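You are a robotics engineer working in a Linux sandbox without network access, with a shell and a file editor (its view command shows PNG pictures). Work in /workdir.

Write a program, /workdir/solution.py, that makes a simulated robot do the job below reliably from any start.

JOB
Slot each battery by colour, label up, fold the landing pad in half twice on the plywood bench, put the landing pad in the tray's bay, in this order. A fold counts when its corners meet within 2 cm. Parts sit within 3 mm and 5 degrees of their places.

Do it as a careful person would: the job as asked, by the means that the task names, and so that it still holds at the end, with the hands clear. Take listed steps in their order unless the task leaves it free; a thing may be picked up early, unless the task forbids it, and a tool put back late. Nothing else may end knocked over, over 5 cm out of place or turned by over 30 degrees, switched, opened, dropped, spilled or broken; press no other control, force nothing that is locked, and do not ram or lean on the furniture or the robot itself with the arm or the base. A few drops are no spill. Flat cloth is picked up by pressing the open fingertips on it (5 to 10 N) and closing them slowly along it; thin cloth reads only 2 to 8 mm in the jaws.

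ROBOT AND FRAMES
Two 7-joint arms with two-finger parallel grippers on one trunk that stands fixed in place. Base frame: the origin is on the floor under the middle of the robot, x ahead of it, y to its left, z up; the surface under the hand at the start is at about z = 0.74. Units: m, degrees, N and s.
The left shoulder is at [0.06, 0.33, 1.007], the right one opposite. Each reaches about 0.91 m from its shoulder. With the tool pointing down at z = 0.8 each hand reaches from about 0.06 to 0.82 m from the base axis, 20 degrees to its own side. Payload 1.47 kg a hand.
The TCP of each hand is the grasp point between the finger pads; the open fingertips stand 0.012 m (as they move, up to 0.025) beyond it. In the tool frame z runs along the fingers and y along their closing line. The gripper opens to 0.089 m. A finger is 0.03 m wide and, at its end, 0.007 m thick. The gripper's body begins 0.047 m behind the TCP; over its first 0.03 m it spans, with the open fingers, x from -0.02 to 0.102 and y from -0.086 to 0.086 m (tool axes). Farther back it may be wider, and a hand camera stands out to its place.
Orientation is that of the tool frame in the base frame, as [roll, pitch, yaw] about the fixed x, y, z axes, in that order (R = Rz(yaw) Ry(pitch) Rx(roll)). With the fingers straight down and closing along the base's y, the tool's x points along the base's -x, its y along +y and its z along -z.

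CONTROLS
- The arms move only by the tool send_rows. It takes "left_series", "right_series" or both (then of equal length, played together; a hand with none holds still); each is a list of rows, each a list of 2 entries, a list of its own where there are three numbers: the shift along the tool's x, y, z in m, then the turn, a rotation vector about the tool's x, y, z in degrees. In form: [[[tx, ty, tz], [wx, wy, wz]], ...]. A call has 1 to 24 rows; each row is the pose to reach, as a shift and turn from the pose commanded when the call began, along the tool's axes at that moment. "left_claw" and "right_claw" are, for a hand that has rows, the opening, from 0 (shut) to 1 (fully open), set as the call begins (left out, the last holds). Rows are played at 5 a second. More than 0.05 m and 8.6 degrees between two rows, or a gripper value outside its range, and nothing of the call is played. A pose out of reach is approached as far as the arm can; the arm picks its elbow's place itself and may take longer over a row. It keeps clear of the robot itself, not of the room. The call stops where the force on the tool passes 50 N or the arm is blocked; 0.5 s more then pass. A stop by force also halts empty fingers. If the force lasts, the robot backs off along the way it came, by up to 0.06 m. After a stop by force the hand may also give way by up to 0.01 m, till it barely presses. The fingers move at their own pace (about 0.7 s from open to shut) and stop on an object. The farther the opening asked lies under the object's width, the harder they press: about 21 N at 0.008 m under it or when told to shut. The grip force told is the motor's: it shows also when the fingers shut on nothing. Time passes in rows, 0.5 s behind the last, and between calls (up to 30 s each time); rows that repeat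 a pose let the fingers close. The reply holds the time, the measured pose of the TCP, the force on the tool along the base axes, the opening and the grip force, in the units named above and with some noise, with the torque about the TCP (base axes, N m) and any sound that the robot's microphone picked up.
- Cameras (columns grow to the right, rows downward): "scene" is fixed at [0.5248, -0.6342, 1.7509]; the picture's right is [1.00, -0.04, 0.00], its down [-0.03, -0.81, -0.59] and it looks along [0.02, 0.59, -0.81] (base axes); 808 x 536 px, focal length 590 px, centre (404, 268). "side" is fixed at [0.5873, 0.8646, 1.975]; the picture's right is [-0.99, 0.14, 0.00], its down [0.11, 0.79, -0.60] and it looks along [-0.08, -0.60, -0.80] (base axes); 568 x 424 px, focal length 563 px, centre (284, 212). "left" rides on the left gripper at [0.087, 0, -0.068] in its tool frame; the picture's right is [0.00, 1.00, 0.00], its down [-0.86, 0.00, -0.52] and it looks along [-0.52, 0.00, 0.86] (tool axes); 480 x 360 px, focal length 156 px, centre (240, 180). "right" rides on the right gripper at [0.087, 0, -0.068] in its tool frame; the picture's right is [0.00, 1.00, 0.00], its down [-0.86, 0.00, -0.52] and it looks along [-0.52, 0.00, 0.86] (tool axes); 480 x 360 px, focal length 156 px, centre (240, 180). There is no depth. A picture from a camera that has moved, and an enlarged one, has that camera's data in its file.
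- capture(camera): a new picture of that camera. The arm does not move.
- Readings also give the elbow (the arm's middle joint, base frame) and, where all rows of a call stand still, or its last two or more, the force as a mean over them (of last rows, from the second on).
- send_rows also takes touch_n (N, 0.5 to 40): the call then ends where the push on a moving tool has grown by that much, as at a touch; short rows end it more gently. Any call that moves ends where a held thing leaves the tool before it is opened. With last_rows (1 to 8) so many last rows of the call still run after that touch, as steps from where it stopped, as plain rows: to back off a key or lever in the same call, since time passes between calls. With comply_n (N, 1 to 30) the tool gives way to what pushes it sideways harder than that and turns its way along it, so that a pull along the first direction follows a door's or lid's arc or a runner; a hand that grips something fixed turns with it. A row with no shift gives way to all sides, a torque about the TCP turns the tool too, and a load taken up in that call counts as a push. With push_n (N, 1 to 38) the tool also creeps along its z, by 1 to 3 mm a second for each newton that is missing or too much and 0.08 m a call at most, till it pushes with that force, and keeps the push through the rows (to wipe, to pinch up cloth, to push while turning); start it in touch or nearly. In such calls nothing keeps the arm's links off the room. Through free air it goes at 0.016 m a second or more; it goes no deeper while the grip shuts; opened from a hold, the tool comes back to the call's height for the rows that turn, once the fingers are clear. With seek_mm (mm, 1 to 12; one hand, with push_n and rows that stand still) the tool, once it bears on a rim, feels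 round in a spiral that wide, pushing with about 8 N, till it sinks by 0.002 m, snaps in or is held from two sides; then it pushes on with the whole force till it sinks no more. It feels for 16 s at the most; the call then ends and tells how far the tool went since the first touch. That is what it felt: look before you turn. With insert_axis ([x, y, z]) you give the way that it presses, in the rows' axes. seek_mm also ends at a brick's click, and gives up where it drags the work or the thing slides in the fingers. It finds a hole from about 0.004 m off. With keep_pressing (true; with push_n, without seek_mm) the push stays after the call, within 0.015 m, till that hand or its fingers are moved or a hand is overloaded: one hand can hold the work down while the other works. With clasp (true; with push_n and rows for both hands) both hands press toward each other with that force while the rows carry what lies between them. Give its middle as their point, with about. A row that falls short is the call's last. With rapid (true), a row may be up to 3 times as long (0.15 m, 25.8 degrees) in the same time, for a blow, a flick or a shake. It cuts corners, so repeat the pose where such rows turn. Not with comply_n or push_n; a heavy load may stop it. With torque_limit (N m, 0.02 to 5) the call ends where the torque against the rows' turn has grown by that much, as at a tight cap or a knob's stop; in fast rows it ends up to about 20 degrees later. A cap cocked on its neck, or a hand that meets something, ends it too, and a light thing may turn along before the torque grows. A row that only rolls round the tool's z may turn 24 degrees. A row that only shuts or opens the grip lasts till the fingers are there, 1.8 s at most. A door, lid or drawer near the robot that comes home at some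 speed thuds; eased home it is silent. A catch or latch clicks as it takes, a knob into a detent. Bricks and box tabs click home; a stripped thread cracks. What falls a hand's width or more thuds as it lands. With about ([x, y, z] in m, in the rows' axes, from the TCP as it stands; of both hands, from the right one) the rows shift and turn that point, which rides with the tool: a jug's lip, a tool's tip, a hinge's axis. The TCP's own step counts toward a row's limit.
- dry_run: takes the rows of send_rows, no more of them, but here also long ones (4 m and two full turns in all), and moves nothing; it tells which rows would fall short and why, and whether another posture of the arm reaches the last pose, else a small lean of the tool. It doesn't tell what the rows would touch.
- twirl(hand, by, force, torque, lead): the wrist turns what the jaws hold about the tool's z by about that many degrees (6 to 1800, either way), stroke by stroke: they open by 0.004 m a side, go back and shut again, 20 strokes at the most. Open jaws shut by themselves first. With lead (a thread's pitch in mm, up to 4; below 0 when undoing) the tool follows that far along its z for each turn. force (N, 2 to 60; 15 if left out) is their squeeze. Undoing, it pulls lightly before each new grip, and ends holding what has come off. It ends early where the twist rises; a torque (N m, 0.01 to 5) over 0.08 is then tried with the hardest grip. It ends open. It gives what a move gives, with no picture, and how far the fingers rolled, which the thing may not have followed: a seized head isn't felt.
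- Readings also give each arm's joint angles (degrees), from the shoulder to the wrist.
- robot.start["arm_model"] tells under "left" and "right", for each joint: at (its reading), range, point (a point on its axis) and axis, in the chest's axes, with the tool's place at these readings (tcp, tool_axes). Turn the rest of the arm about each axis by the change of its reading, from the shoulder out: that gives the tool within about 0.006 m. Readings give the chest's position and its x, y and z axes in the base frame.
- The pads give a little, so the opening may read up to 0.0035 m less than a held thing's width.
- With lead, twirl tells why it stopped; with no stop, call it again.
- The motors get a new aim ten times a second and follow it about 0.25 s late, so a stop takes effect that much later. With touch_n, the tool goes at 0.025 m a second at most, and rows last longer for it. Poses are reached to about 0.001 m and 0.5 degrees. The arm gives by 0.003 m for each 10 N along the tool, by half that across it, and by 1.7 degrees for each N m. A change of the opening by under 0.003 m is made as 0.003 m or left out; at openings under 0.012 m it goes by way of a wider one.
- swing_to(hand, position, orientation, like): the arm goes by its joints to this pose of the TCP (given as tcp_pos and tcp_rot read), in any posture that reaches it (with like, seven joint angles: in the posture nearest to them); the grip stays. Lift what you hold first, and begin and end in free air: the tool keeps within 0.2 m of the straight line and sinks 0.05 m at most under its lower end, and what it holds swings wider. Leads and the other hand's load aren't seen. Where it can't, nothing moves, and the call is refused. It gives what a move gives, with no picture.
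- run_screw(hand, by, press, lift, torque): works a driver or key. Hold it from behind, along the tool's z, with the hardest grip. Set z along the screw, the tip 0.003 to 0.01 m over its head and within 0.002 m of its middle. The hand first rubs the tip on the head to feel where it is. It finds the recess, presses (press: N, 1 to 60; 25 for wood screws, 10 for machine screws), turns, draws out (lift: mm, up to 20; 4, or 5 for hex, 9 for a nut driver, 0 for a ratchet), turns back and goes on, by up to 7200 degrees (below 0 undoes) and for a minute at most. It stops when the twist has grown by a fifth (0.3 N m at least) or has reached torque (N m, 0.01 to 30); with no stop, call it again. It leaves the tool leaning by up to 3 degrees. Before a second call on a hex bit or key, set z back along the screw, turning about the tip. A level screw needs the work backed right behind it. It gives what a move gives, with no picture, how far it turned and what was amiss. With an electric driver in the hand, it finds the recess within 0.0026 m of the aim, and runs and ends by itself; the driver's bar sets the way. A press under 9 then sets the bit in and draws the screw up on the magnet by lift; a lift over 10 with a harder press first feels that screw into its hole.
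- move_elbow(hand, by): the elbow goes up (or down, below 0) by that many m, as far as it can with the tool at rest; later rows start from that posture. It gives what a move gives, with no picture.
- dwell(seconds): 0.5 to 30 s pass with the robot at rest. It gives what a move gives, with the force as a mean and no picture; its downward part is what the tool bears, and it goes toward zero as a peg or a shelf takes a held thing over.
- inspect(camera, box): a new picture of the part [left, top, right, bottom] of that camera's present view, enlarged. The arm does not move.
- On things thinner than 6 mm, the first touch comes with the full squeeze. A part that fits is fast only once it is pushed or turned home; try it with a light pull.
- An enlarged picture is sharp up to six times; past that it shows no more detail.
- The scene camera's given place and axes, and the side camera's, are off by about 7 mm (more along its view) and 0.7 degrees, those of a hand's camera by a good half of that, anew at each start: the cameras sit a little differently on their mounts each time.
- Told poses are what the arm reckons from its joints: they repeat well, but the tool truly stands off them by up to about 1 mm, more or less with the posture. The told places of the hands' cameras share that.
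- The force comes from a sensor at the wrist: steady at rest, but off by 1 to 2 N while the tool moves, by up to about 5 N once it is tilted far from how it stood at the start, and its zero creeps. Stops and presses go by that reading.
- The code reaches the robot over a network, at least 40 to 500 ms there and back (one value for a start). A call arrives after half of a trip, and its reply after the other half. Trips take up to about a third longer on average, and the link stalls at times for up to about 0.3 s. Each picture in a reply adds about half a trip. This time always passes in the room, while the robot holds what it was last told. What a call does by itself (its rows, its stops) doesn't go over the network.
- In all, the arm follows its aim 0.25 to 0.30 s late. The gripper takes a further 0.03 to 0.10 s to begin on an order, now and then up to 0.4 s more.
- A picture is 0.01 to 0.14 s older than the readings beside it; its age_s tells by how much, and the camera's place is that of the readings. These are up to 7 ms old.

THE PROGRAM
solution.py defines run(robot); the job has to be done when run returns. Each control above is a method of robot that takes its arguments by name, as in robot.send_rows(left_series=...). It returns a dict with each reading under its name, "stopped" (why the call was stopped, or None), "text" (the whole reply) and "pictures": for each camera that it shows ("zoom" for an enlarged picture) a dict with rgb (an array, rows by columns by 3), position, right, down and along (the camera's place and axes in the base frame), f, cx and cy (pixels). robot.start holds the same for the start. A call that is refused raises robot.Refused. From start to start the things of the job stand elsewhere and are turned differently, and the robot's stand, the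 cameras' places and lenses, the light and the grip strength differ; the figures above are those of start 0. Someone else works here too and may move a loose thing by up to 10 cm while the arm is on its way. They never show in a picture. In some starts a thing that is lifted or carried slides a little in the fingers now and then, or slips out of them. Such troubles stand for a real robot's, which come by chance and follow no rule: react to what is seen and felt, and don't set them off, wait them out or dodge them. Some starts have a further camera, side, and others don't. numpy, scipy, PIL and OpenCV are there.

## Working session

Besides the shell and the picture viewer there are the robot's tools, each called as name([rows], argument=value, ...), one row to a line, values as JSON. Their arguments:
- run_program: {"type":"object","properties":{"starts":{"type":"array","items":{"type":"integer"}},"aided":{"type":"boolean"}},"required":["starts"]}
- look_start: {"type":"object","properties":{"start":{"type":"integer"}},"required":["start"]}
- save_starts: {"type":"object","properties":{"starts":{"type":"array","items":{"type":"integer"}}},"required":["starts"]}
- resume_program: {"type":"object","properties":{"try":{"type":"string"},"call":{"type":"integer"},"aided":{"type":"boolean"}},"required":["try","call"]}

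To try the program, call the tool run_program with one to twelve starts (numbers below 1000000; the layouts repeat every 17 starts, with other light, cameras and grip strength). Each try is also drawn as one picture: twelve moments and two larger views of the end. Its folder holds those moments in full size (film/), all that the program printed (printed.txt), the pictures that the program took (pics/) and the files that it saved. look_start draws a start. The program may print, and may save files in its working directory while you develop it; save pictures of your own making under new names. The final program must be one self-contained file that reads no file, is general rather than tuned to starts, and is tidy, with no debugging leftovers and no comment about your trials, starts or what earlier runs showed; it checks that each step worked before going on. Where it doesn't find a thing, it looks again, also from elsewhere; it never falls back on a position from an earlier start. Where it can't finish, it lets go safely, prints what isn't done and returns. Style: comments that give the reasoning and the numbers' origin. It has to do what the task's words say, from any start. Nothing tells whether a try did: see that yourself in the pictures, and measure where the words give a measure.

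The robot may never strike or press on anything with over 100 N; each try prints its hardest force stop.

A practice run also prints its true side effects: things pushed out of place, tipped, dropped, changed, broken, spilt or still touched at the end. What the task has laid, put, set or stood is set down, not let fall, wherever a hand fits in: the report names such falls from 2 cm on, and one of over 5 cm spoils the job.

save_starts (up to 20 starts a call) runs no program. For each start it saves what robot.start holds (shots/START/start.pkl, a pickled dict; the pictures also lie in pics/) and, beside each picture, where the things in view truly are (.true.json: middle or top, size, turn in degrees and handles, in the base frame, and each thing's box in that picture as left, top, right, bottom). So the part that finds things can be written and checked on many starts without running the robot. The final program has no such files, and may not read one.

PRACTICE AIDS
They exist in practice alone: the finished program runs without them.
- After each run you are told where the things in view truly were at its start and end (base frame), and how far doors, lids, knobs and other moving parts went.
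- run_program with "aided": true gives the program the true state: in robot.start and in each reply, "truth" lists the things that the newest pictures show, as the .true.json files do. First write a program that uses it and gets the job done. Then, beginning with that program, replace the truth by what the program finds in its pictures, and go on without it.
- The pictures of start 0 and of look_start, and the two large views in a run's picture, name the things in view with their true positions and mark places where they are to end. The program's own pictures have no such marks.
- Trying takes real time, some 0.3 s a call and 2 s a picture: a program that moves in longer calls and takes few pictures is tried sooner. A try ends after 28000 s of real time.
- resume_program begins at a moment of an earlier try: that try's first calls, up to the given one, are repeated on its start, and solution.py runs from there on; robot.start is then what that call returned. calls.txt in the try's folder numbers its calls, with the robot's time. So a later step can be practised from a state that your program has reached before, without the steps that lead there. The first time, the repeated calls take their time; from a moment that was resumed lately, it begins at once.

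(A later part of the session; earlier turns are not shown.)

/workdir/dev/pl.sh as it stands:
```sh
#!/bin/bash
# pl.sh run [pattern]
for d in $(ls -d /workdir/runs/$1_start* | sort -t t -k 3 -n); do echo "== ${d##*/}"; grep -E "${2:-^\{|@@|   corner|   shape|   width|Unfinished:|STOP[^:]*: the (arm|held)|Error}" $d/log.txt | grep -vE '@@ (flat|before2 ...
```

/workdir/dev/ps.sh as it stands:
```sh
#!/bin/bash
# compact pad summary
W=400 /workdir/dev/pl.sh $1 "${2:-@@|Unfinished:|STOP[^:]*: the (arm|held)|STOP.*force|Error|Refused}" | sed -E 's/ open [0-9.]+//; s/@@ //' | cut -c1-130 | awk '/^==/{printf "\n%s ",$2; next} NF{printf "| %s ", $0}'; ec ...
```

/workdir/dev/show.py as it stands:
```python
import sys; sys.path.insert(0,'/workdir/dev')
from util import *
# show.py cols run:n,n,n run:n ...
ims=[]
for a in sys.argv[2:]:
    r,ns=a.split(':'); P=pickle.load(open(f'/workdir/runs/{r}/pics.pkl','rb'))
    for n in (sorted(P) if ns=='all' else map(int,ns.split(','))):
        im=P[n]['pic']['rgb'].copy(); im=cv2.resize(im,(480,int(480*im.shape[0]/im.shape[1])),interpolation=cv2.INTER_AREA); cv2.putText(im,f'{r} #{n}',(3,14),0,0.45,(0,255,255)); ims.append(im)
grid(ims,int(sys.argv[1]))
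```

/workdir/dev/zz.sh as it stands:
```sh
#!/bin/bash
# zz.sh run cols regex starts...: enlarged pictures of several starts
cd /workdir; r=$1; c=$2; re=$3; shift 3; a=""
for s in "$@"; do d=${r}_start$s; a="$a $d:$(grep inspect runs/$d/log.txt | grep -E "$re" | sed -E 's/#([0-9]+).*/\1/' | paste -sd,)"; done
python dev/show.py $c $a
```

run_program(starts=[18,21,27,31], aided=true)

```text
start 18: the program ran to its end; ended at 100 s after 68 calls; force stops 1, the hardest at 50 N; side effects: none; picture: runs/082_start18/film.png
truly, at the start (base frame, m): green flight pack middle [0.621, -0.187, 0.756], turned -103.0 degrees; pink flight pack middle [0.532, -0.118, 0.756], turned -58.0 degrees; white flight pack middle [0.527, -0.215, 0.756], turned -88.0 degrees; blue flight pack middle [0.633, -0.062, 0.756], turned -109.0 degrees; landing pad middle [0.607, 0.151, 0.741], its own corners [[0.469, 0.335, 0.741], [0.428, 0.01, 0.741], [0.757, -0.026, 0.741], [0.668, 0.167, 0.741]], 88% lying open; plywood bench top [0.625, -0.325, 0.74], turned -90.0 degrees; tray's bay top [0.714, -0.45, 0.744], turned -90.0 degrees; grey field tray middle [0.67, -0.45, 0.758], turned -90.0 degrees
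truly, at the end (base frame, m): green flight pack middle [0.621, -0.187, 0.756], turned -103.0 degrees; pink flight pack middle [0.532, -0.118, 0.756], turned -58.0 degrees; white flight pack middle [0.527, -0.215, 0.756], turned -88.0 degrees; blue flight pack middle [0.633, -0.062, 0.756], turned -109.0 degrees; landing pad middle [0.362, 0.074, 0.743], its own corners [[0.38, 0.254, 0.741], [0.207, -0.037, 0.739], [0.202, -0.002, 0.739], [0.438, 0.225, 0.741]], 50% lying open; plywood bench top [0.625, -0.325, 0.74], turned -90.0 degrees; tray's bay top [0.714, -0.45, 0.744], turned -90.0 degrees; grey field tray middle [0.67, -0.45, 0.758], turned -90.0 degrees

start 21: the program ran to its end; ended at 21 s after 17 calls; force stops 0; side effects: none; picture: runs/082_start21/film.png
truly, at the start (base frame, m): green flight pack middle [0.646, -0.225, 0.756], turned -112.0 degrees; pink flight pack middle [0.568, -0.121, 0.756], turned -112.0 degrees; white flight pack middle [0.572, -0.218, 0.756], turned -120.0 degrees; blue flight pack middle [0.651, -0.054, 0.756], turned -75.0 degrees; landing pad middle [0.671, 0.148, 0.741], its own corners [[0.517, 0.318, 0.741], [0.507, -0.009, 0.741], [0.837, -0.014, 0.741], [0.73, 0.169, 0.741]], 88% lying open; plywood bench top [0.625, -0.325, 0.74], turned -90.0 degrees; tray's bay top [0.714, -0.45, 0.744], turned -90.0 degrees; grey field tray middle [0.67, -0.45, 0.758], turned -90.0 degrees
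truly, at the end (base frame, m): green flight pack middle [0.646, -0.225, 0.756], turned -112.0 degrees; pink flight pack middle [0.568, -0.121, 0.756], turned -112.0 degrees; white flight pack middle [0.572, -0.218, 0.756], turned -120.0 degrees; blue flight pack middle [0.651, -0.054, 0.756], turned -75.0 degrees; landing pad middle [0.671, 0.148, 0.741], its own corners [[0.517, 0.318, 0.741], [0.507, -0.009, 0.741], [0.837, -0.014, 0.741], [0.73, 0.169, 0.741]], 88% lying open; plywood bench top [0.625, -0.325, 0.74], turned -90.0 degrees; tray's bay top [0.714, -0.45, 0.744], turned -90.0 degrees; grey field tray middle [0.67, -0.45, 0.758], turned -90.0 degrees
0, in spread_pad
    raise Unfinished("I can't make out the landing pad's corners")
<run_path>.Unfinished: I can't make out the landing pad's corners

start 27: the program ran to its end; ended at 23 s after 17 calls; force stops 0; side effects: none; picture: runs/082_start27/film.png
truly, at the start (base frame, m): green flight pack middle [0.656, -0.137, 0.756], turned -112.0 degrees; pink flight pack middle [0.53, -0.078, 0.756], turned -102.0 degrees; white flight pack middle [0.553, -0.178, 0.756], turned -111.0 degrees; blue flight pack middle [0.66, -0.048, 0.756], turned -76.0 degrees; landing pad middle [0.682, 0.2, 0.741], its own corners [[0.487, 0.322, 0.741], [0.566, 0.004, 0.741], [0.885, 0.089, 0.741], [0.733, 0.237, 0.741]], 89% lying open; plywood bench top [0.625, -0.275, 0.74], turned -90.0 degrees; tray's bay top [0.714, -0.4, 0.744], turned -90.0 degrees; grey field tray middle [0.67, -0.4, 0.758], turned -90.0 degrees
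truly, at the end (base frame, m): green flight pack middle [0.656, -0.137, 0.756], turned -112.0 degrees; pink flight pack middle [0.53, -0.078, 0.756], turned -102.0 degrees; white flight pack middle [0.553, -0.178, 0.756], turned -111.0 degrees; blue flight pack middle [0.66, -0.048, 0.756], turned -76.0 degrees; landing pad middle [0.682, 0.2, 0.741], its own corners [[0.487, 0.322, 0.741], [0.566, 0.004, 0.741], [0.885, 0.089, 0.741], [0.733, 0.237, 0.741]], 89% lying open; plywood bench top [0.625, -0.275, 0.74], turned -90.0 degrees; tray's bay top [0.714, -0.4, 0.744], turned -90.0 degrees; grey field tray middle [0.67, -0.4, 0.758], turned -90.0 degrees
0, in spread_pad
    raise Unfinished("I can't make out the landing pad's corners")
<run_path>.Unfinished: I can't make out the landing pad's corners

start 31: the program ran to its end; ended at 57 s after 34 calls; force stops 0; side effects: none; picture: runs/082_start31/film.png
truly, at the start (base frame, m): green flight pack middle [0.667, -0.139, 0.756], turned -65.0 degrees; pink flight pack middle [0.577, -0.002, 0.756], turned -84.0 degrees; white flight pack middle [0.567, -0.124, 0.756], turned -118.0 degrees; blue flight pack middle [0.652, -0.018, 0.756], turned -95.0 degrees; landing pad middle [0.6, 0.225, 0.741], its own corners [[0.468, 0.414, 0.741], [0.416, 0.091, 0.741], [0.743, 0.043, 0.741], [0.661, 0.239, 0.741]], 88% lying open; plywood bench top [0.625, -0.275, 0.74], turned -90.0 degrees; tray's bay top [0.714, -0.4, 0.744], turned -90.0 degrees; grey field tray middle [0.67, -0.4, 0.758], turned -90.0 degrees
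truly, at the end (base frame, m): green flight pack middle [0.667, -0.139, 0.756], turned -65.0 degrees; pink flight pack middle [0.577, -0.002, 0.756], turned -84.0 degrees; white flight pack middle [0.567, -0.124, 0.756], turned -118.0 degrees; blue flight pack middle [0.652, -0.018, 0.756], turned -95.0 degrees; landing pad middle [0.361, 0.022, 0.743], its own corners [[0.202, 0.16, 0.716], [0.246, -0.163, 0.741], [0.546, -0.009, 0.741], [0.415, 0.032, 0.741]], 70% lying open; plywood bench top [0.625, -0.275, 0.74], turned -90.0 degrees; tray's bay top [0.714, -0.4, 0.744], turned -90.0 degrees; grey field tray middle [0.67, -0.4, 0.758], turned -90.0 degrees
0, in spread_pad
    raise Unfinished("I can't make out the landing pad's corners")
<run_path>.Unfinished: I can't make out the landing pad's corners
```

```bash
cd /workdir; rm -f /tmp/a.png; dev/ps.sh 082; dev/zz.sh 082 4 "jaws" 18 21 27 31
```

```text
082_start18 | edge 221.5 | edge [209,162,1] [235,-167,1] err [2,2] None w 64.7 64.7 | edge [217,163,1] [224,-170,1] err [2,1] [2,-1] w 64.7 64.7 | #40 65.3  [follow<take_at_edge<take_near_corners<fold_toward_robot<DEV] {} l: [0.2337,0.1433,0.7775] [-138.0,0.0,-89.9] F[0.0,-0.4 | T1 [225,159,0] [222,-169,7] w 2.0 1.6 | draped [448,232,1] [231,0,1] err [-84,-26] [3,0] w 2.0 1.6 | F1 R [22,-28,0] L [-65,-4,0] C2 [202,-2,739] C3 [438,225,741] 
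082_start21 | edge 219.5 | <run_path>.Unfinished: I cant make out the landing pads corners 
082_start27 | edge 219.5 | <run_path>.Unfinished: I cant make out the landing pads corners 
082_start31 | edge 221.5 | edge [202,160,-24] [246,-163,1] err [-3,-16] None w 64.8 64.8 | <run_path>.Unfinished: I cant make out the landing pads corners 
Traceback (most recent call last):
  File "/workdir/dev/show.py", line 7, in <module>
    for n in (sorted(P) if ns=='all' else map(int,ns.split(','))):
              ^^^^^^^^^^^^^^^^^^^^^^^^^^^^^^^^^^^^^^^^^^^^^^^^^^
ValueError: invalid literal for int() with base 10: ''
```

View /tmp/a.png

```text
The path /tmp/a.png does not exist. Please provide a valid path.
```

```bash
cd /workdir && ls -la . src dev | head -100 && wc -l src/*.py dev/e_pad_v7.txt
```

```text
.:
total 104
drwxr-xr-x   8 agent agent  4096 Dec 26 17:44 .
drwxr-xr-x  22 root  root   4096 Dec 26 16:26 ..
-rwxr-xr-x   1 agent agent   270 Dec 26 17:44 build.sh
drwxr-xr-x   2 agent agent  4096 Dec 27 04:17 dev
-rw-r--r--   1 agent agent     0 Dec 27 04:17 log.txt
drwxr-xr-x   2 agent agent  4096 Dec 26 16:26 pics
drwxr-xr-x 238 agent agent 12288 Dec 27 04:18 runs
drwxr-xr-x  19 agent agent  4096 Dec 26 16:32 shots
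-rw-r--r--   1 agent agent 58425 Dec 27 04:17 solution.py
drwxr-xr-x   2 agent agent  4096 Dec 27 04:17 src
drwxr-xr-x   3 agent agent  4096 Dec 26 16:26 start0

dev:
total 432
drwxr-xr-x 2 agent agent  4096 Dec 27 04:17 .
drwxr-xr-x 8 agent agent  4096 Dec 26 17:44 ..
-rw-r--r-- 1 agent agent  3697 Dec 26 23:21 a1.py
-rw-r--r-- 1 agent agent  2517 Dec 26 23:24 a2.py
-rw-r--r-- 1 agent agent  1669 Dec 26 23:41 a3.py
-rw-r--r-- 1 agent agent   744 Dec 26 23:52 a4.py
-rw-r--r-- 1 agent agent  1293 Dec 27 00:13 a5.py
-rw-r--r-- 1 agent agent  2086 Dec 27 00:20 b1.py
-rw-r--r-- 1 agent agent  4047 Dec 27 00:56 b2.py
-rw-r--r-- 1 agent agent  2969 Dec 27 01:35 b3.py
-rw-r--r-- 1 agent agent  8358 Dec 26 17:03 base.py
-rw-r--r-- 1 agent agent   889 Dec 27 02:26 c1.py
-rw-r--r-- 1 agent agent  1720 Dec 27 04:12 c2.py
-rw-r--r-- 1 agent agent   960 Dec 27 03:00 d1.py
-rw-r--r-- 1 agent agent  1256 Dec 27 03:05 d2.py
-rw-r--r-- 1 agent agent  1035 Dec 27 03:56 d3.py
-rw-r--r-- 1 agent agent  1819 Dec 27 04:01 d4.py
-rw-r--r-- 1 agent agent  1850 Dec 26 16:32 e1.py
-rw-r--r-- 1 agent agent  1397 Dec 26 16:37 e2.py
-rw-r--r-- 1 agent agent  1109 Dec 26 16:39 e3.py
-rw-r--r-- 1 agent agent  1212 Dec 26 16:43 e4.py
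-rw-r--r-- 1 agent agent   828 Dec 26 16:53 e5.py
-rw-r--r-- 1 agent agent  1329 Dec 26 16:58 e6.py
-rw-r--r-- 1 agent agent  1687 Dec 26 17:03 e7.py
-rw-r--r-- 1 agent agent 17155 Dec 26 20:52 e_pad_onehand.txt
-rw-r--r-- 1 agent agent 21392 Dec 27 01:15 e_pad_v2.txt
-rw-r--r-- 1 agent agent 23085 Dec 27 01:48 e_pad_v3.txt
-rw-r--r-- 1 agent agent 23424 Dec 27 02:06 e_pad_v4.txt
-rw-r--r-- 1 agent agent 21560 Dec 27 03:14 e_pad_v5.txt
-rw-r--r-- 1 agent agent 21630 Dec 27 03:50 e_pad_v6.txt
-rw-r--r-- 1 agent agent 21077 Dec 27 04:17 e_pad_v7.txt
-rw-r--r-- 1 agent agent  1820 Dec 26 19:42 k.py
-rw-r--r-- 1 agent agent   601 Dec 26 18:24 last.py
-rw-r--r-- 1 agent agent  2100 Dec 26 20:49 lay.py
-rw-r--r-- 1 agent agent   798 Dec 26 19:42 mk.py
-rw-r--r-- 1 agent agent   614 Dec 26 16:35 mont.py
-rw-r--r-- 1 agent agent   910 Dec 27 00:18 ov.py
-rw-r--r-- 1 agent agent 12267 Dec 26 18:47 p0.py
-rwxr-xr-x 1 agent agent   329 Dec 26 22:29 pl.sh
-rwxr-xr-x 1 agent agent   257 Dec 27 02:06 ps.sh
-rw-r--r-- 1 agent agent   498 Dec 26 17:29 show.py
-rw-r--r-- 1 agent agent  1246 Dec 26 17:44 trace.py
-rw-r--r-- 1 agent agent  1031 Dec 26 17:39 util.py
-rwxr-xr-x 1 agent agent   151 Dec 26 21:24 v.sh
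-rw-r--r-- 1 agent agent  2622 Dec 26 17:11 v0.py
-rw-r--r-- 1 agent agent    53 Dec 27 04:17 var.py
-rw-r--r-- 1 agent agent  2316 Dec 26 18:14 wrap.py
-rw-r--r-- 1 agent agent  5151 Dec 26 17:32 x1.py
-rw-r--r-- 1 agent agent   577 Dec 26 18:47 x2.py
-rw-r--r-- 1 agent agent  2063 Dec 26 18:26 x3.py
-rw-r--r-- 1 agent agent   939 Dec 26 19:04 x4.py
-rw-r--r-- 1 agent agent  3370 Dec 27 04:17 y0.py
-rw-r--r-- 1 agent agent    36 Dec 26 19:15 y1.py
-rw-r--r-- 1 agent agent  2475 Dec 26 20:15 y2.py
-rw-r--r-- 1 agent agent  1255 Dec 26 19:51 y3.py
-rw-r--r-- 1 agent agent   609 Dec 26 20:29 y4.py
-rw-r--r-- 1 agent agent  2676 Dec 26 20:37 y5.py
-rw-r--r-- 1 agent agent   911 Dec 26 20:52 y6.py
-rw-r--r-- 1 agent agent  1207 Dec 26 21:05 y7.py
-rw-r--r-- 1 agent agent  2641 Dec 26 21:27 y8.py
-rw-r--r-- 1 agent agent    11 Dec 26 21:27 y8d.py
-rw-r--r-- 1 agent agent   517 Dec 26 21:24 y9.py
-rw-r--r-- 1 agent agent    15 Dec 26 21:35 z1.py
-rw-r--r-- 1 agent agent   299 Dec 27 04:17 z2.py
-rw-r--r-- 1 agent agent  2507 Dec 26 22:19 z3.py
-rw-r--r-- 1 agent agent  2906 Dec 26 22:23 z4.py
-rw-r--r-- 1 agent agent  1579 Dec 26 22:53 z5.py
-rwxr-xr-x 1 agent agent   235 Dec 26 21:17 zs.sh
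-rwxr-xr-x 1 agent agent   293 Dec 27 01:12 zz.sh

src:
total 72
drwxr-xr-x 2 agent agent  4096 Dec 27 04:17 .
drwxr-xr-x 8 agent agent  4096 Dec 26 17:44 ..
-rw-r--r-- 1 agent agent  1604 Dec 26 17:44 a_head.py
-rw-r--r-- 1 agent agent 10856 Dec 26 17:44 b_vision.py
-rw-r--r-- 1 agent agent  8491 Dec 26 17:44 c_arms.py
-rw-r--r-- 1 agent agent 13525 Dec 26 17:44 d_packs.py
-rw-r--r-- 1 agent agent 14476 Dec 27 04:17 e_pad.py
-rw-r--r-- 1 agent agent   369 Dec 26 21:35 f_main.py
   41 src/a_head.py
  230 src/b_vision.py
  178 src/c_arms.py
  294 src/d_packs.py
  312 src/e_pad.py
   12 src/f_main.py
  454 dev/e_pad_v7.txt
 1521 total
```

```bash
cd /workdir && cat dev/e_pad_v7.txt
```

```text
# ---------------------------------------------------------------- the landing pad

Outline = namedtuple("Outline", "points middle size turn area")

PAD = 0.33
PINCH = 0.04            # opening for a pinch; wider ones bunch the cloth and jam in the jaws
ONE_PLY = 0.0008        # empty jaws read 0, and about 2 mm for each ply
ON_CLOTH = BENCH + 0.11  # a hand at this height is well clear of the lying pad
# Places of the left camera, 0.38 m over the bench, from which to see the pad's near edge.
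PAD_SURVEY = [(0.68, 0.2), (0.6, 0.3), (0.7, 0.38), (0.68, 0.02), (0.5, 0.15)]
# The hanging pad is drawn away from the robot as it touches down (x, z of the hands), so that
# its hem trails flat and isn't folded under; then the hands come back over the lying part.
HANG = (-0.03, 1.12)
DRAPE = [(-0.01, 1.09), (0.11, 1.035), (0.29, 0.855), (0.23, 0.875), (0.18, 0.87)]
SKEW = -30


def unit(heading):
    return np.array([np.cos(np.radians(heading)), np.sin(np.radians(heading))])


def frame(turn):
    """Rows: the directions ahead and to the left, turned by some degrees."""
    return np.array([unit(turn), unit(turn + 90)])


def turn_of(left, right):
    """By how much the line between two points is turned from the base's y axis."""
    return np.degrees(np.arctan2(*(left - right)[::-1])) - 90


def outline_in(view, floor=BENCH):
    """The largest orange patch, laid on a floor; None if there is none."""
    rgb, points = view.plan(np.array([0, 0, floor + 0.001, 0, 0]), (0.17, 1.0), (-0.8, 0.7), 0.0015)
    # The chroma of plywood is about (0.2, -0.35), of the dark floor (0.5, -0.8), of the pad
    # (0.9, -1.2), which glare can pale.
    c, red = chroma(rgb), rgb[..., 0]
    orange = (c[..., 0] > np.interp(red, (90, 140), (0.72, 0.52))) & (c[..., 1] < -0.55) & (red > 75)
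    white = (c[..., 1] > -0.16) & (rgb[..., 2] > 135)
    # No white print is over 45 mm from orange; growing the mask bridges its blurred border.
    mask = np.uint8(orange | white & (cv2.dilate(np.uint8(orange), np.ones((61, 61))) > 0))
    parts = cv2.connectedComponents(cv2.dilate(mask, np.ones((7, 7))))[1] * mask
    counts = np.bincount(parts.ravel(), minlength=2)[1:]
    if counts.max() < 200:
        return None
    points = points[parts == 1 + counts.argmax()][:, :2]
    hull = cv2.convexHull(points.astype(np.float32))
    middle, _, angle = cv2.minAreaRect(hull)
    turn = wrapped(angle, 90)
    return Outline(points, np.array(middle), np.ptp(points @ frame(turn).T, axis=0), turn,
                   cv2.contourArea(hull))


def corner(outline, heading):
    return outline.points[np.argmax(outline.points @ unit(heading))]


def corner_near(arms, hand, expected, heading, floor=BENCH):
    """A corner of the pad, in an enlarged picture; None if it isn't about where expected."""
    outline = outline_in(arms.look(hand, np.r_[expected, floor], 0.05), floor)
    if outline is not None:
        near = outline.points[np.abs(outline.points - expected).max(axis=1) < 0.045]
        if len(near):
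            seen = corner(outline._replace(points=near), heading)
            if np.linalg.norm(seen - expected) < 0.025:
                return seen
    return None


def has_shape(outline, size):
    """A full rectangle of this size. Corners 2 cm apart would widen it by 1 cm or more."""
    return (np.abs(np.sort(outline.size) - np.sort(size)).max() < 0.025
            and outline.area > 0.85 * np.prod(outline.size))


def look_down(arms, hand, near, yaw, floor=BENCH):
    """The folded pad's outline, seen from straight above; searched for if it isn't near."""
    for spot in [near] + [np.subtract(place, (0.08, 0)) for place in PAD_SURVEY]:
        for _ in range(3):
            # The camera sees 40 degrees toward the fingers but only 18 the other way.
            place = np.r_[np.minimum(spot - 0.06 * unit(yaw), (0.76, 1)), BENCH + 0.33]
            arms.travel(hand, within_reach(hand, camera_at(place, yaw)), ON_CLOTH,
                        opening=FULL_OPENING)
            outline = outline_in(arms.look(hand), floor)
            if outline is None:
                break
            if np.linalg.norm(outline.middle - spot) < 0.04:
                return outline
            spot = outline.middle
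    raise Unfinished("I can't find the landing pad")


def press(arms, poses, width, force, rows=3):
    """Set the opening while the fingertips keep pressing on the cloth, at the poses' places."""
    paths = {}
    for hand, pose in poses.items():
        rise = tips_at(width) - tips_at(arms.width(hand))
        paths[hand] = [at_height(pose, arms.aims[hand][2] + rise)] * rows
    arms.play(paths, dict.fromkeys(poses, width), push_n=force)
    for hand in poses:
        arms.aims[hand][2] = arms.pose(hand)[2]


def tips_at(opening):
    """The fingers swing on links, so their tips go farther from the TCP as they close."""
    return np.interp(opening, (0.03, 0.06, FULL_OPENING), (TIP, 0.021, 0.013))


def pinch(arms, poses, opening, sweep=(0.0, 0.0), floor=BENCH, wad=0.0065):
    """Press the open fingertips on the cloth with 7 N and close them slowly.

    Meanwhile the hands shift by sweep: half the opening keeps one finger where it is. There is no
    step between 14 mm and shut, because the jaws reach narrow openings by way of wider ones.
    """
    arms.go({hand: [at_height(pose, floor + tips_at(opening) + 0.005)]
             for hand, pose in poses.items()}, step=0.02, openings=dict.fromkeys(poses, opening))
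    for width in np.r_[np.linspace(opening, 0.014, 1 + int(np.ceil((opening - 0.014) / 0.012))), 0]:
        shift = np.r_[np.multiply(sweep, 1 - width / opening), np.zeros(4)]
        ends = {hand: pose + shift for hand, pose in poses.items()}
        press(arms, ends, width, 7, rows=3 if width in (opening, 0) else 1)
    ease_jams(arms, ends, wad)


def ease_jams(arms, poses, wad):
    """Jaws that stop on a wad hold only the plies in it. Eased and shut again, they flatten it."""
    for _ in range(3):
        jammed = {hand: pose for hand, pose in poses.items() if arms.width(hand) > wad}
        if jammed:
            press(arms, jammed, 0.014, 3, rows=2)
            press(arms, jammed, 0, 3)


def pat(arms, hand, xy, yaw, floor=BENCH):
    """Press the cloth flat at one place. Its plies rub, so it mostly stays down."""
    pose = leaned(hand, hand_pose(xy, floor + TIP, yaw))
    arms.travel(hand, at_height(pose, pose[2] + 0.035), pose[2] + 0.06, opening=0)
    arms.move(hand, pose, step=0.006, touch_n=3)
    arms.move(hand, at_height(pose, pose[2] + 0.06), step=0.02)


def leaned(hand, pose):
    """The pose, leaned about the fingertips just as far as the arm needs to reach it."""
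    heading = np.degrees(np.arctan2(*(pose[:2] - SHOULDER[hand])[::-1]))
    for lean in range(0, 40, 2):
        result = np.r_[pose[:4], leaning(lean, heading)]
        result[:3] += (0, 0, -TIP) - attitude(result).apply([0, 0, TIP])
        if overreach(hand, result) < 0:
            break
    return result


def abreast(left, right, z):
    """Both hands over two points, jaws closing across the line between them, cameras leftward."""
    turn = turn_of(left, right)
    return {"left": hand_pose(left, z, 270 + turn), "right": hand_pose(right, z, turn - 90)}


def follow(arms, stations, step=0.025, **options):
    return arms.go({hand: [poses[hand] for poses in stations] for hand in SIDE}, step, **options)


def grips_at(corners, ahead, inward, z):
    """Both hands' poses, ahead of two corners (one distance for each hand) and inward of them."""
    x, y = frame(turn_of(*corners))
    return abreast(corners[0] + ahead[0] * x - inward * y, corners[1] + ahead[1] * x + inward * y, z)


def near_corners(arms):
    """The left and the right end of the spread pad's edge toward the robot."""
    for place in PAD_SURVEY:
        arms.travel("left", camera_at(np.r_[place, BENCH + 0.38], 180), 1.0, opening=FULL_OPENING)
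        outline = outline_in(arms.look("left"))
        if outline is not None:
            corners = corner(outline, 135), corner(outline, -135)
            if abs(np.linalg.norm(np.subtract(*corners)) - PAD) < 0.025:
                return corners
    raise Unfinished("I can't make out the landing pad's corners")


def draw_nearer(arms, corners):
    """Slide the pad toward the right arm by its right corner, along its diagonal to keep it flat."""
    heading = turn_of(*corners) - 135
    pose = hand_pose(corners[1] - 0.03 * unit(heading), BENCH + TIP + 0.004, 180)
    arms.travel("left", pose, ON_CLOTH, opening=0)
    arms.play({"left": [pose] * 3}, push_n=5)
    arms.aims["left"][2] = arms.pose("left")[2]
    arms.move("left", arms.aims["left"] + np.r_[0.1 * unit(heading), np.zeros(4)], step=0.01,
              push_n=5)
    arms.move("left", at_height(arms.pose("left"), ON_CLOTH))


def both_hold(arms):
    return min(arms.width(hand) for hand in SIDE) > ONE_PLY


def release(arms, hands, opening=0.035):
    """Let go of cloth that lies just under the fingertips, and lift the hands off it."""
    arms.play({hand: [arms.aims[hand]] * 3 for hand in hands}, dict.fromkeys(hands, opening))
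    arms.go({hand: [at_height(arms.aims[hand], ON_CLOTH)] for hand in hands}, step=0.02)


def take_near_corners(arms):
    """Pinch both near corners and lift them a little. Returns how far apart the hands are."""
    for _ in range(6):
        corners = near_corners(arms)
        if overreach("right", hand_pose(corners[1], BENCH + TIP, 0)) > -0.02:
            draw_nearer(arms, corners)
            continue
        follow(arms, [grips_at(corners, (0, 0), 0, z) for z in (0.9, 0.83)], 0.04,
               openings=dict.fromkeys(SIDE, PINCH))
        turn = turn_of(*corners)
        corners = [corner_near(arms, hand, expected, turn + 135 * SIDE[hand])
                   for hand, expected in zip(SIDE, corners)]
        if not any(seen is None for seen in corners):
            # The outer finger stands on the bench and scoops the edge up; the fingers' sides
            # are flush with the pad's sides.
            poses = grips_at(corners, (0.015, 0.015), IN1, 0.8)
            follow(arms, [poses])
            pinch(arms, poses, PINCH)
            follow(arms, [poses], 0.02)
            if both_hold(arms):
                return np.linalg.norm(poses["left"][:2] - poses["right"][:2])
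            follow(arms, [grips_at(corners, (0.015, 0.015), IN1, BENCH + 0.03)], 0.01)
            release(arms, SIDE)
        arms.park("right")
    raise Unfinished("I can't pick up the landing pad")


def drape(arms, station):
    """Hang the held cloth up and lay its lower half on the bench. Returns each camera's outline."""
    follow(arms, [station(*HANG)], 0.035)
    arms.robot.dwell(seconds=1)
    follow(arms, [station(*place) for place in DRAPE])
    outlines = [outline_in(arms.look(hand)) for hand in SIDE]
    if None in outlines or not both_hold(arms):
        raise Unfinished("the landing pad slipped")
    return outlines


def stations_from(hem, turn, span):
    """Both hands' poses, as a function of how far they are ahead of a hem and how high."""
    x, y = frame(turn)

    def station(ahead, z):
        poses = abreast(hem + ahead * x + span / 2 * y, hem + ahead * x - span / 2 * y, z)
        return {hand: leaned(hand, pose) for hand, pose in poses.items()}
    return station


def bench_edge(arms):
    """The x of the bench's near edge, before the middle of the robot."""
    arms.travel("right", camera_at(np.array([0.3, -0.02, BENCH + 0.3]), -90), HOVER)
    view = arms.look("right", np.array([0.27, -0.07, BENCH]), (0.11, 0.04))
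    rgb, points = view.plan(np.array([0, 0, BENCH, 0, 0]), (0.17, 0.37), (-0.1, -0.04), 0.001)
    arms.park("right")
    # Floor and stand are less than half as bright as plywood.
    profile = np.nanmedian(rgb[..., 1], axis=1)
    return points[np.flatnonzero(profile < 0.65 * np.nanmedian(profile[-40:])).max(initial=0), 0, 0]


def side_line(outline, edge, near, heading):
    """A point and the direction of the outline's side that faces a heading, near a point.

    Only what lies on the bench counts: cloth beyond its edge droops, and seems displaced.
    """
    out, along = frame(heading)
    points = outline.points[outline.points[:, 0] > edge + 0.002] - near
    points = points[np.abs(points @ along) < 0.035]
    bins = np.floor(points @ along / 0.005)
    rim = np.array([points[bins == k][np.argmax(points[bins == k] @ out)] for k in np.unique(bins)])
    rim = rim[rim[:, 0] + near[0] > edge + 0.006]
    return near + np.median(rim @ out) * out


def lower_corners(outlines, edge):
    """The left and right corner of the draped pad's lying hem."""
    # The held part is in the air and seems wider than it is; 150 degrees picks the lying corner.
    left, right = corner(outlines[0], SKEW + 150), corner(outlines[1], SKEW - 150)
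    turn = turn_of(left, right)
    for _ in range(2):
        on_hem = side_line(outlines[1], edge, left - 0.22 * unit(turn + 90), turn + 180)
        turn = turn_of(left, on_hem)
    return np.array([left, left - (PAD - 0.001) * unit(turn + 90)])


def fold_toward_robot(arms, edge):
    """The first fold. Returns the corners of the strip's hem.

    The pad is hung up by its near corners, which also lets a turned-over corner fall open, draped
    on the bench, and the held corners are laid on the other two. The right pair of corners is to
    jut out over the bench's edge, where the second fold can take it by its faces.
    """
    span = take_near_corners(arms)
    hem = np.array([edge - JUT - 0.004, -0.03]) + PAD / 2 * unit(SKEW + 90)
    for _ in range(4):
        corners = lower_corners(drape(arms, stations_from(hem, SKEW, span)), edge)
        miss = edge - JUT - corners[1][0]
        if abs(miss) < JUT_TOL:
            break
        hem[0] += 0.7 * miss
        station = stations_from(hem, SKEW, span)
        follow(arms, [station(0.12, 1.0)])
    inward = (PAD - span) / 2 - 0.003
    # The pinched hem stands up in the jaws, and falls out ahead of them as they open.
    ahead = np.array(LAND1)
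    follow(arms, [grips_at(corners, ahead + 0.03, inward, 0.82),
                  grips_at(corners, ahead, inward, 0.79)])
    follow(arms, [grips_at(corners, ahead, inward, BENCH + TIP + 0.017)], 0.006)
    release(arms, SIDE)
    return corners


def slanted(tip, heading, yaw, width, slant):
    """The left hand leaning toward a heading, with its lower finger's pad ending at tip."""
    pose = hand_pose(tip, tip[2], yaw, leaning(slant, heading))
    upward = np.sign(attitude(pose).apply([0, 1, 0])[2])
    pose[:3] += attitude(pose).apply([0, upward * width / 2, -tips_at(width)])
    return pose


def take_jutting_corners(arms, hand, tip, heading, edge):
    """Take the corners that jut out at tip by their faces. Returns how deep they lie."""
    inward = unit(heading)

    def pose(back, height, slant, width=W2):
        root = tip + (edge - tip[0]) / inward[0] * inward
        return slanted(np.r_[root - back * inward, BENCH + height], heading, heading - 90, width,
                       slant)

    arms.travel(hand, pose(0.04, 0.03, 28), ON_CLOTH, opening=W2)
    seen = corner_near(arms, hand, tip, heading + 180, BENCH - 0.005)
    tip = tip if seen is None else seen
    jut = (edge - tip[0]) / inward[0]
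    arms.move(hand, pose(jut + 0.01, 0.004, 28), pose(jut - 0.006, -0.024, 28), step=0.01)
    arms.move(hand, pose(jut - 0.007, -0.005, 35), pose(jut - 0.012, 0.006, 45),
              pose(0.001, 0.003, 45), step=0.005)
    for width in (0.04, 0.02, 0):
        arms.play({hand: [pose(0.001, 0.003, 45, width)] * 2}, {hand: width})
    return jut


def fold_to_left(arms, corners, edge):
    """The second fold: the strip's right end is laid on its left end. Returns the pad's middle."""
    turn = turn_of(*corners)
    x, y = frame(turn)
    spine_end = corners[1] + (PAD / 2 - 0.008) * x
    arms.travel("right", hand_pose(spine_end - 0.015 * x + 0.015 * y, 0.83, turn - 180), ON_CLOTH,
                opening=PINCH)
    depth = take_jutting_corners(arms, "left", corners[1], turn + 45, edge)
    seen = corner_near(arms, "right", spine_end, turn - 45)
    spine_end = spine_end if seen is None else seen
    grip = hand_pose(spine_end - 0.016 * x + 0.015 * y, 0.8, turn - 180)
    arms.move("right", grip)
    pinch(arms, {"right": grip}, PINCH, PINCH / 2 * y)
    first, target, inward = dict(arms.aims), corners[0], unit(turn - 45)

    def landing(back, height, width=0.004):
        root = target + (depth + LAND2[0]) * inward + LAND2[1] * x + LAND2[2] * y
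        return slanted(np.r_[root - back * inward, BENCH + height], turn - 45, turn + 45, width, SLANT)

    def station(part, rise):
        last = {"left": landing(0, 0.033),
                "right": hand_pose(target + (grip[:2] - corners[1]) @ x * x - LAND3 * y,
                                   BENCH + TIP + 0.035, turn - 180)}
        return {hand: first[hand] + part * (last[hand] - first[hand]) + (0, 0, rise, 0, 0, 0)
                for hand in SIDE}

    follow(arms, [station(0.05, 0.03), station(0.25, 0.075), station(0.5, 0.085),
                  station(0.75, 0.06)], 0.02)
    seen = corner_near(arms, "left", target, turn + 135)
    target = target if seen is None else seen
    follow(arms, [station(1, 0)], 0.02)
    follow(arms, [{"left": landing(0, RZ), "right": station(1, -0.013)["right"]}], 0.006)
    note(arms, "landed")
    release(arms, ["right"])
    arms.play({"left": [landing(0, RZ, width) for width in (0.012, 0.02, 0.02)]}, {"left": 0.02})
    note(arms, "opened")
    arms.move("left", landing(0.04, RZ + 0.055, 0.02), step=0.01)
    return target + PAD / 4 * (x - y)


def slide_to_edge(arms, tip, heading, edge):
    """Turn and slide the folded pad under two fingertips till its corners jut out. Returns where."""
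    opening, goal = 0.08, np.array([edge - JUT2, 0.0])

    def pose(tip, heading, z=BENCH + tips_at(opening) + 0.006):
        return hand_pose(tip + (0.05 + opening / 2) * unit(heading), z, heading - 90)

    arms.travel("right", pose(tip, heading, BENCH + 0.06), ON_CLOTH, opening=opening)
    arms.move("right", pose(tip, heading), step=0.01)
    press(arms, {"right": pose(tip, heading)}, opening, 5)
    z = arms.aims["right"][2]
    arms.move("right", pose(goal + 0.04 * unit(HEAD), HEAD, z), pose(goal, HEAD, z), step=0.015,
              push_n=5)
    arms.move("right", at_height(arms.pose("right"), ON_CLOTH), step=0.02)
    return goal


def lay_in_bay(arms, tray, depth):
    """Carry the pad by its corners, and draw it into the bay so that it trails flat."""
    hanging = PAD / np.sqrt(2) - depth
    start = arms.aims["right"]
    heading = tray.pose[3] + BAYHEAD
    inward = unit(heading)
    end = point_on(tray.pose, BAY_X)[:2] - (PAD / np.sqrt(8) - depth + 0.015) * inward
    yaw = heading - 90 - 180 * FLIP

    def station(to_go, height, slant=0, width=0.006):
        return leaned("right", slanted(np.r_[end + to_go * inward, BAY_FLOOR + height], heading, yaw,
                                       width, slant))

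    # High enough to clear the slotted packs, whose tops are 49 mm over the bench, by 25 mm.
    high = 0.049 + 0.025 + hanging
    lift = [slanted(np.r_[start[:2] + ahead * unit(HEAD), BENCH + height], HEAD, HEAD - 90, 0.006, slant)
            for ahead, height, slant in ((0.04, 0.06, 35), (0.12, 0.17, 15), (0.18, high, 0))]
    arms.move("right", *lift, step=0.02)
    arms.move("right", station(TOUCH, high), step=0.03)
    note(arms, "hanging")
    arms.move("right", station(TOUCH, hanging + 0.02), station(TOUCH - 0.08, hanging - 0.02),
              station(0.07, 0.08, SL3), station(0.035, RZ3 + 0.008, SL3), step=0.02)
    note(arms, "low")
    arms.move("right", station(0, RZ3, SL3), step=0.01)
    note(arms, "landed")
    arms.play({"right": [station(0, RZ3, SL3, width) for width in (0.014, 0.024, 0.024)]},
              {"right": 0.024})
    arms.move("right", station(-0.025, RZ3 + 0.03, SL3, 0.024), station(-0.025, 0.1, SL3, 0.024),
              step=0.01)


def lies_in_bay(tray, outline):
    x, y = ((outline.points - tray.pose[:2]) @ frame(tray.pose[3]).T).T
    return np.abs(x - BAY_X).max() < BAY[0] / 2 and np.abs(y).max() < BAY[1] / 2


def stow_pad(arms, tray, near):
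    floor = BENCH
    for _ in range(3):
        tray = refind_tray(arms, tray)
        lay_in_bay(arms, tray, near, floor)
        tray = refind_tray(arms, tray)
        pad = look_down(arms, "right", point_on(tray.pose, BAY_X)[:2], -180, BAY_FLOOR)
        if lies_in_bay(tray, pad):
            x, y = frame(pad.turn)
            pat(arms, "right", corner(pad, pad.turn - FLIP * 135) + 0.012 * (x + FLIP * y), -180, BAY_FLOOR)
            return tray
        near = pad.middle
    raise Unfinished("the landing pad isn't in the bay")


IN1, JUT, JUT_TOL, SLANT, W2 = 0.015, 0.018, 0.005, 35, 0.065
LAND1, LAND2, LAND3, RZ, OUT2, W3 = (0.025, 0.021), (0.005, 0, -0.004), 0.04, 0.017, 0.007, 0.065
FLIP, JUT2, HEAD, BAYHEAD, TOUCH, SL3, RZ3 = 0, 0.021, 0, -45, 0.275, 20, 0.017
BAY_X, BAY = 0.208, (0.264, 0.302)
def note(arms, tag): pass
```

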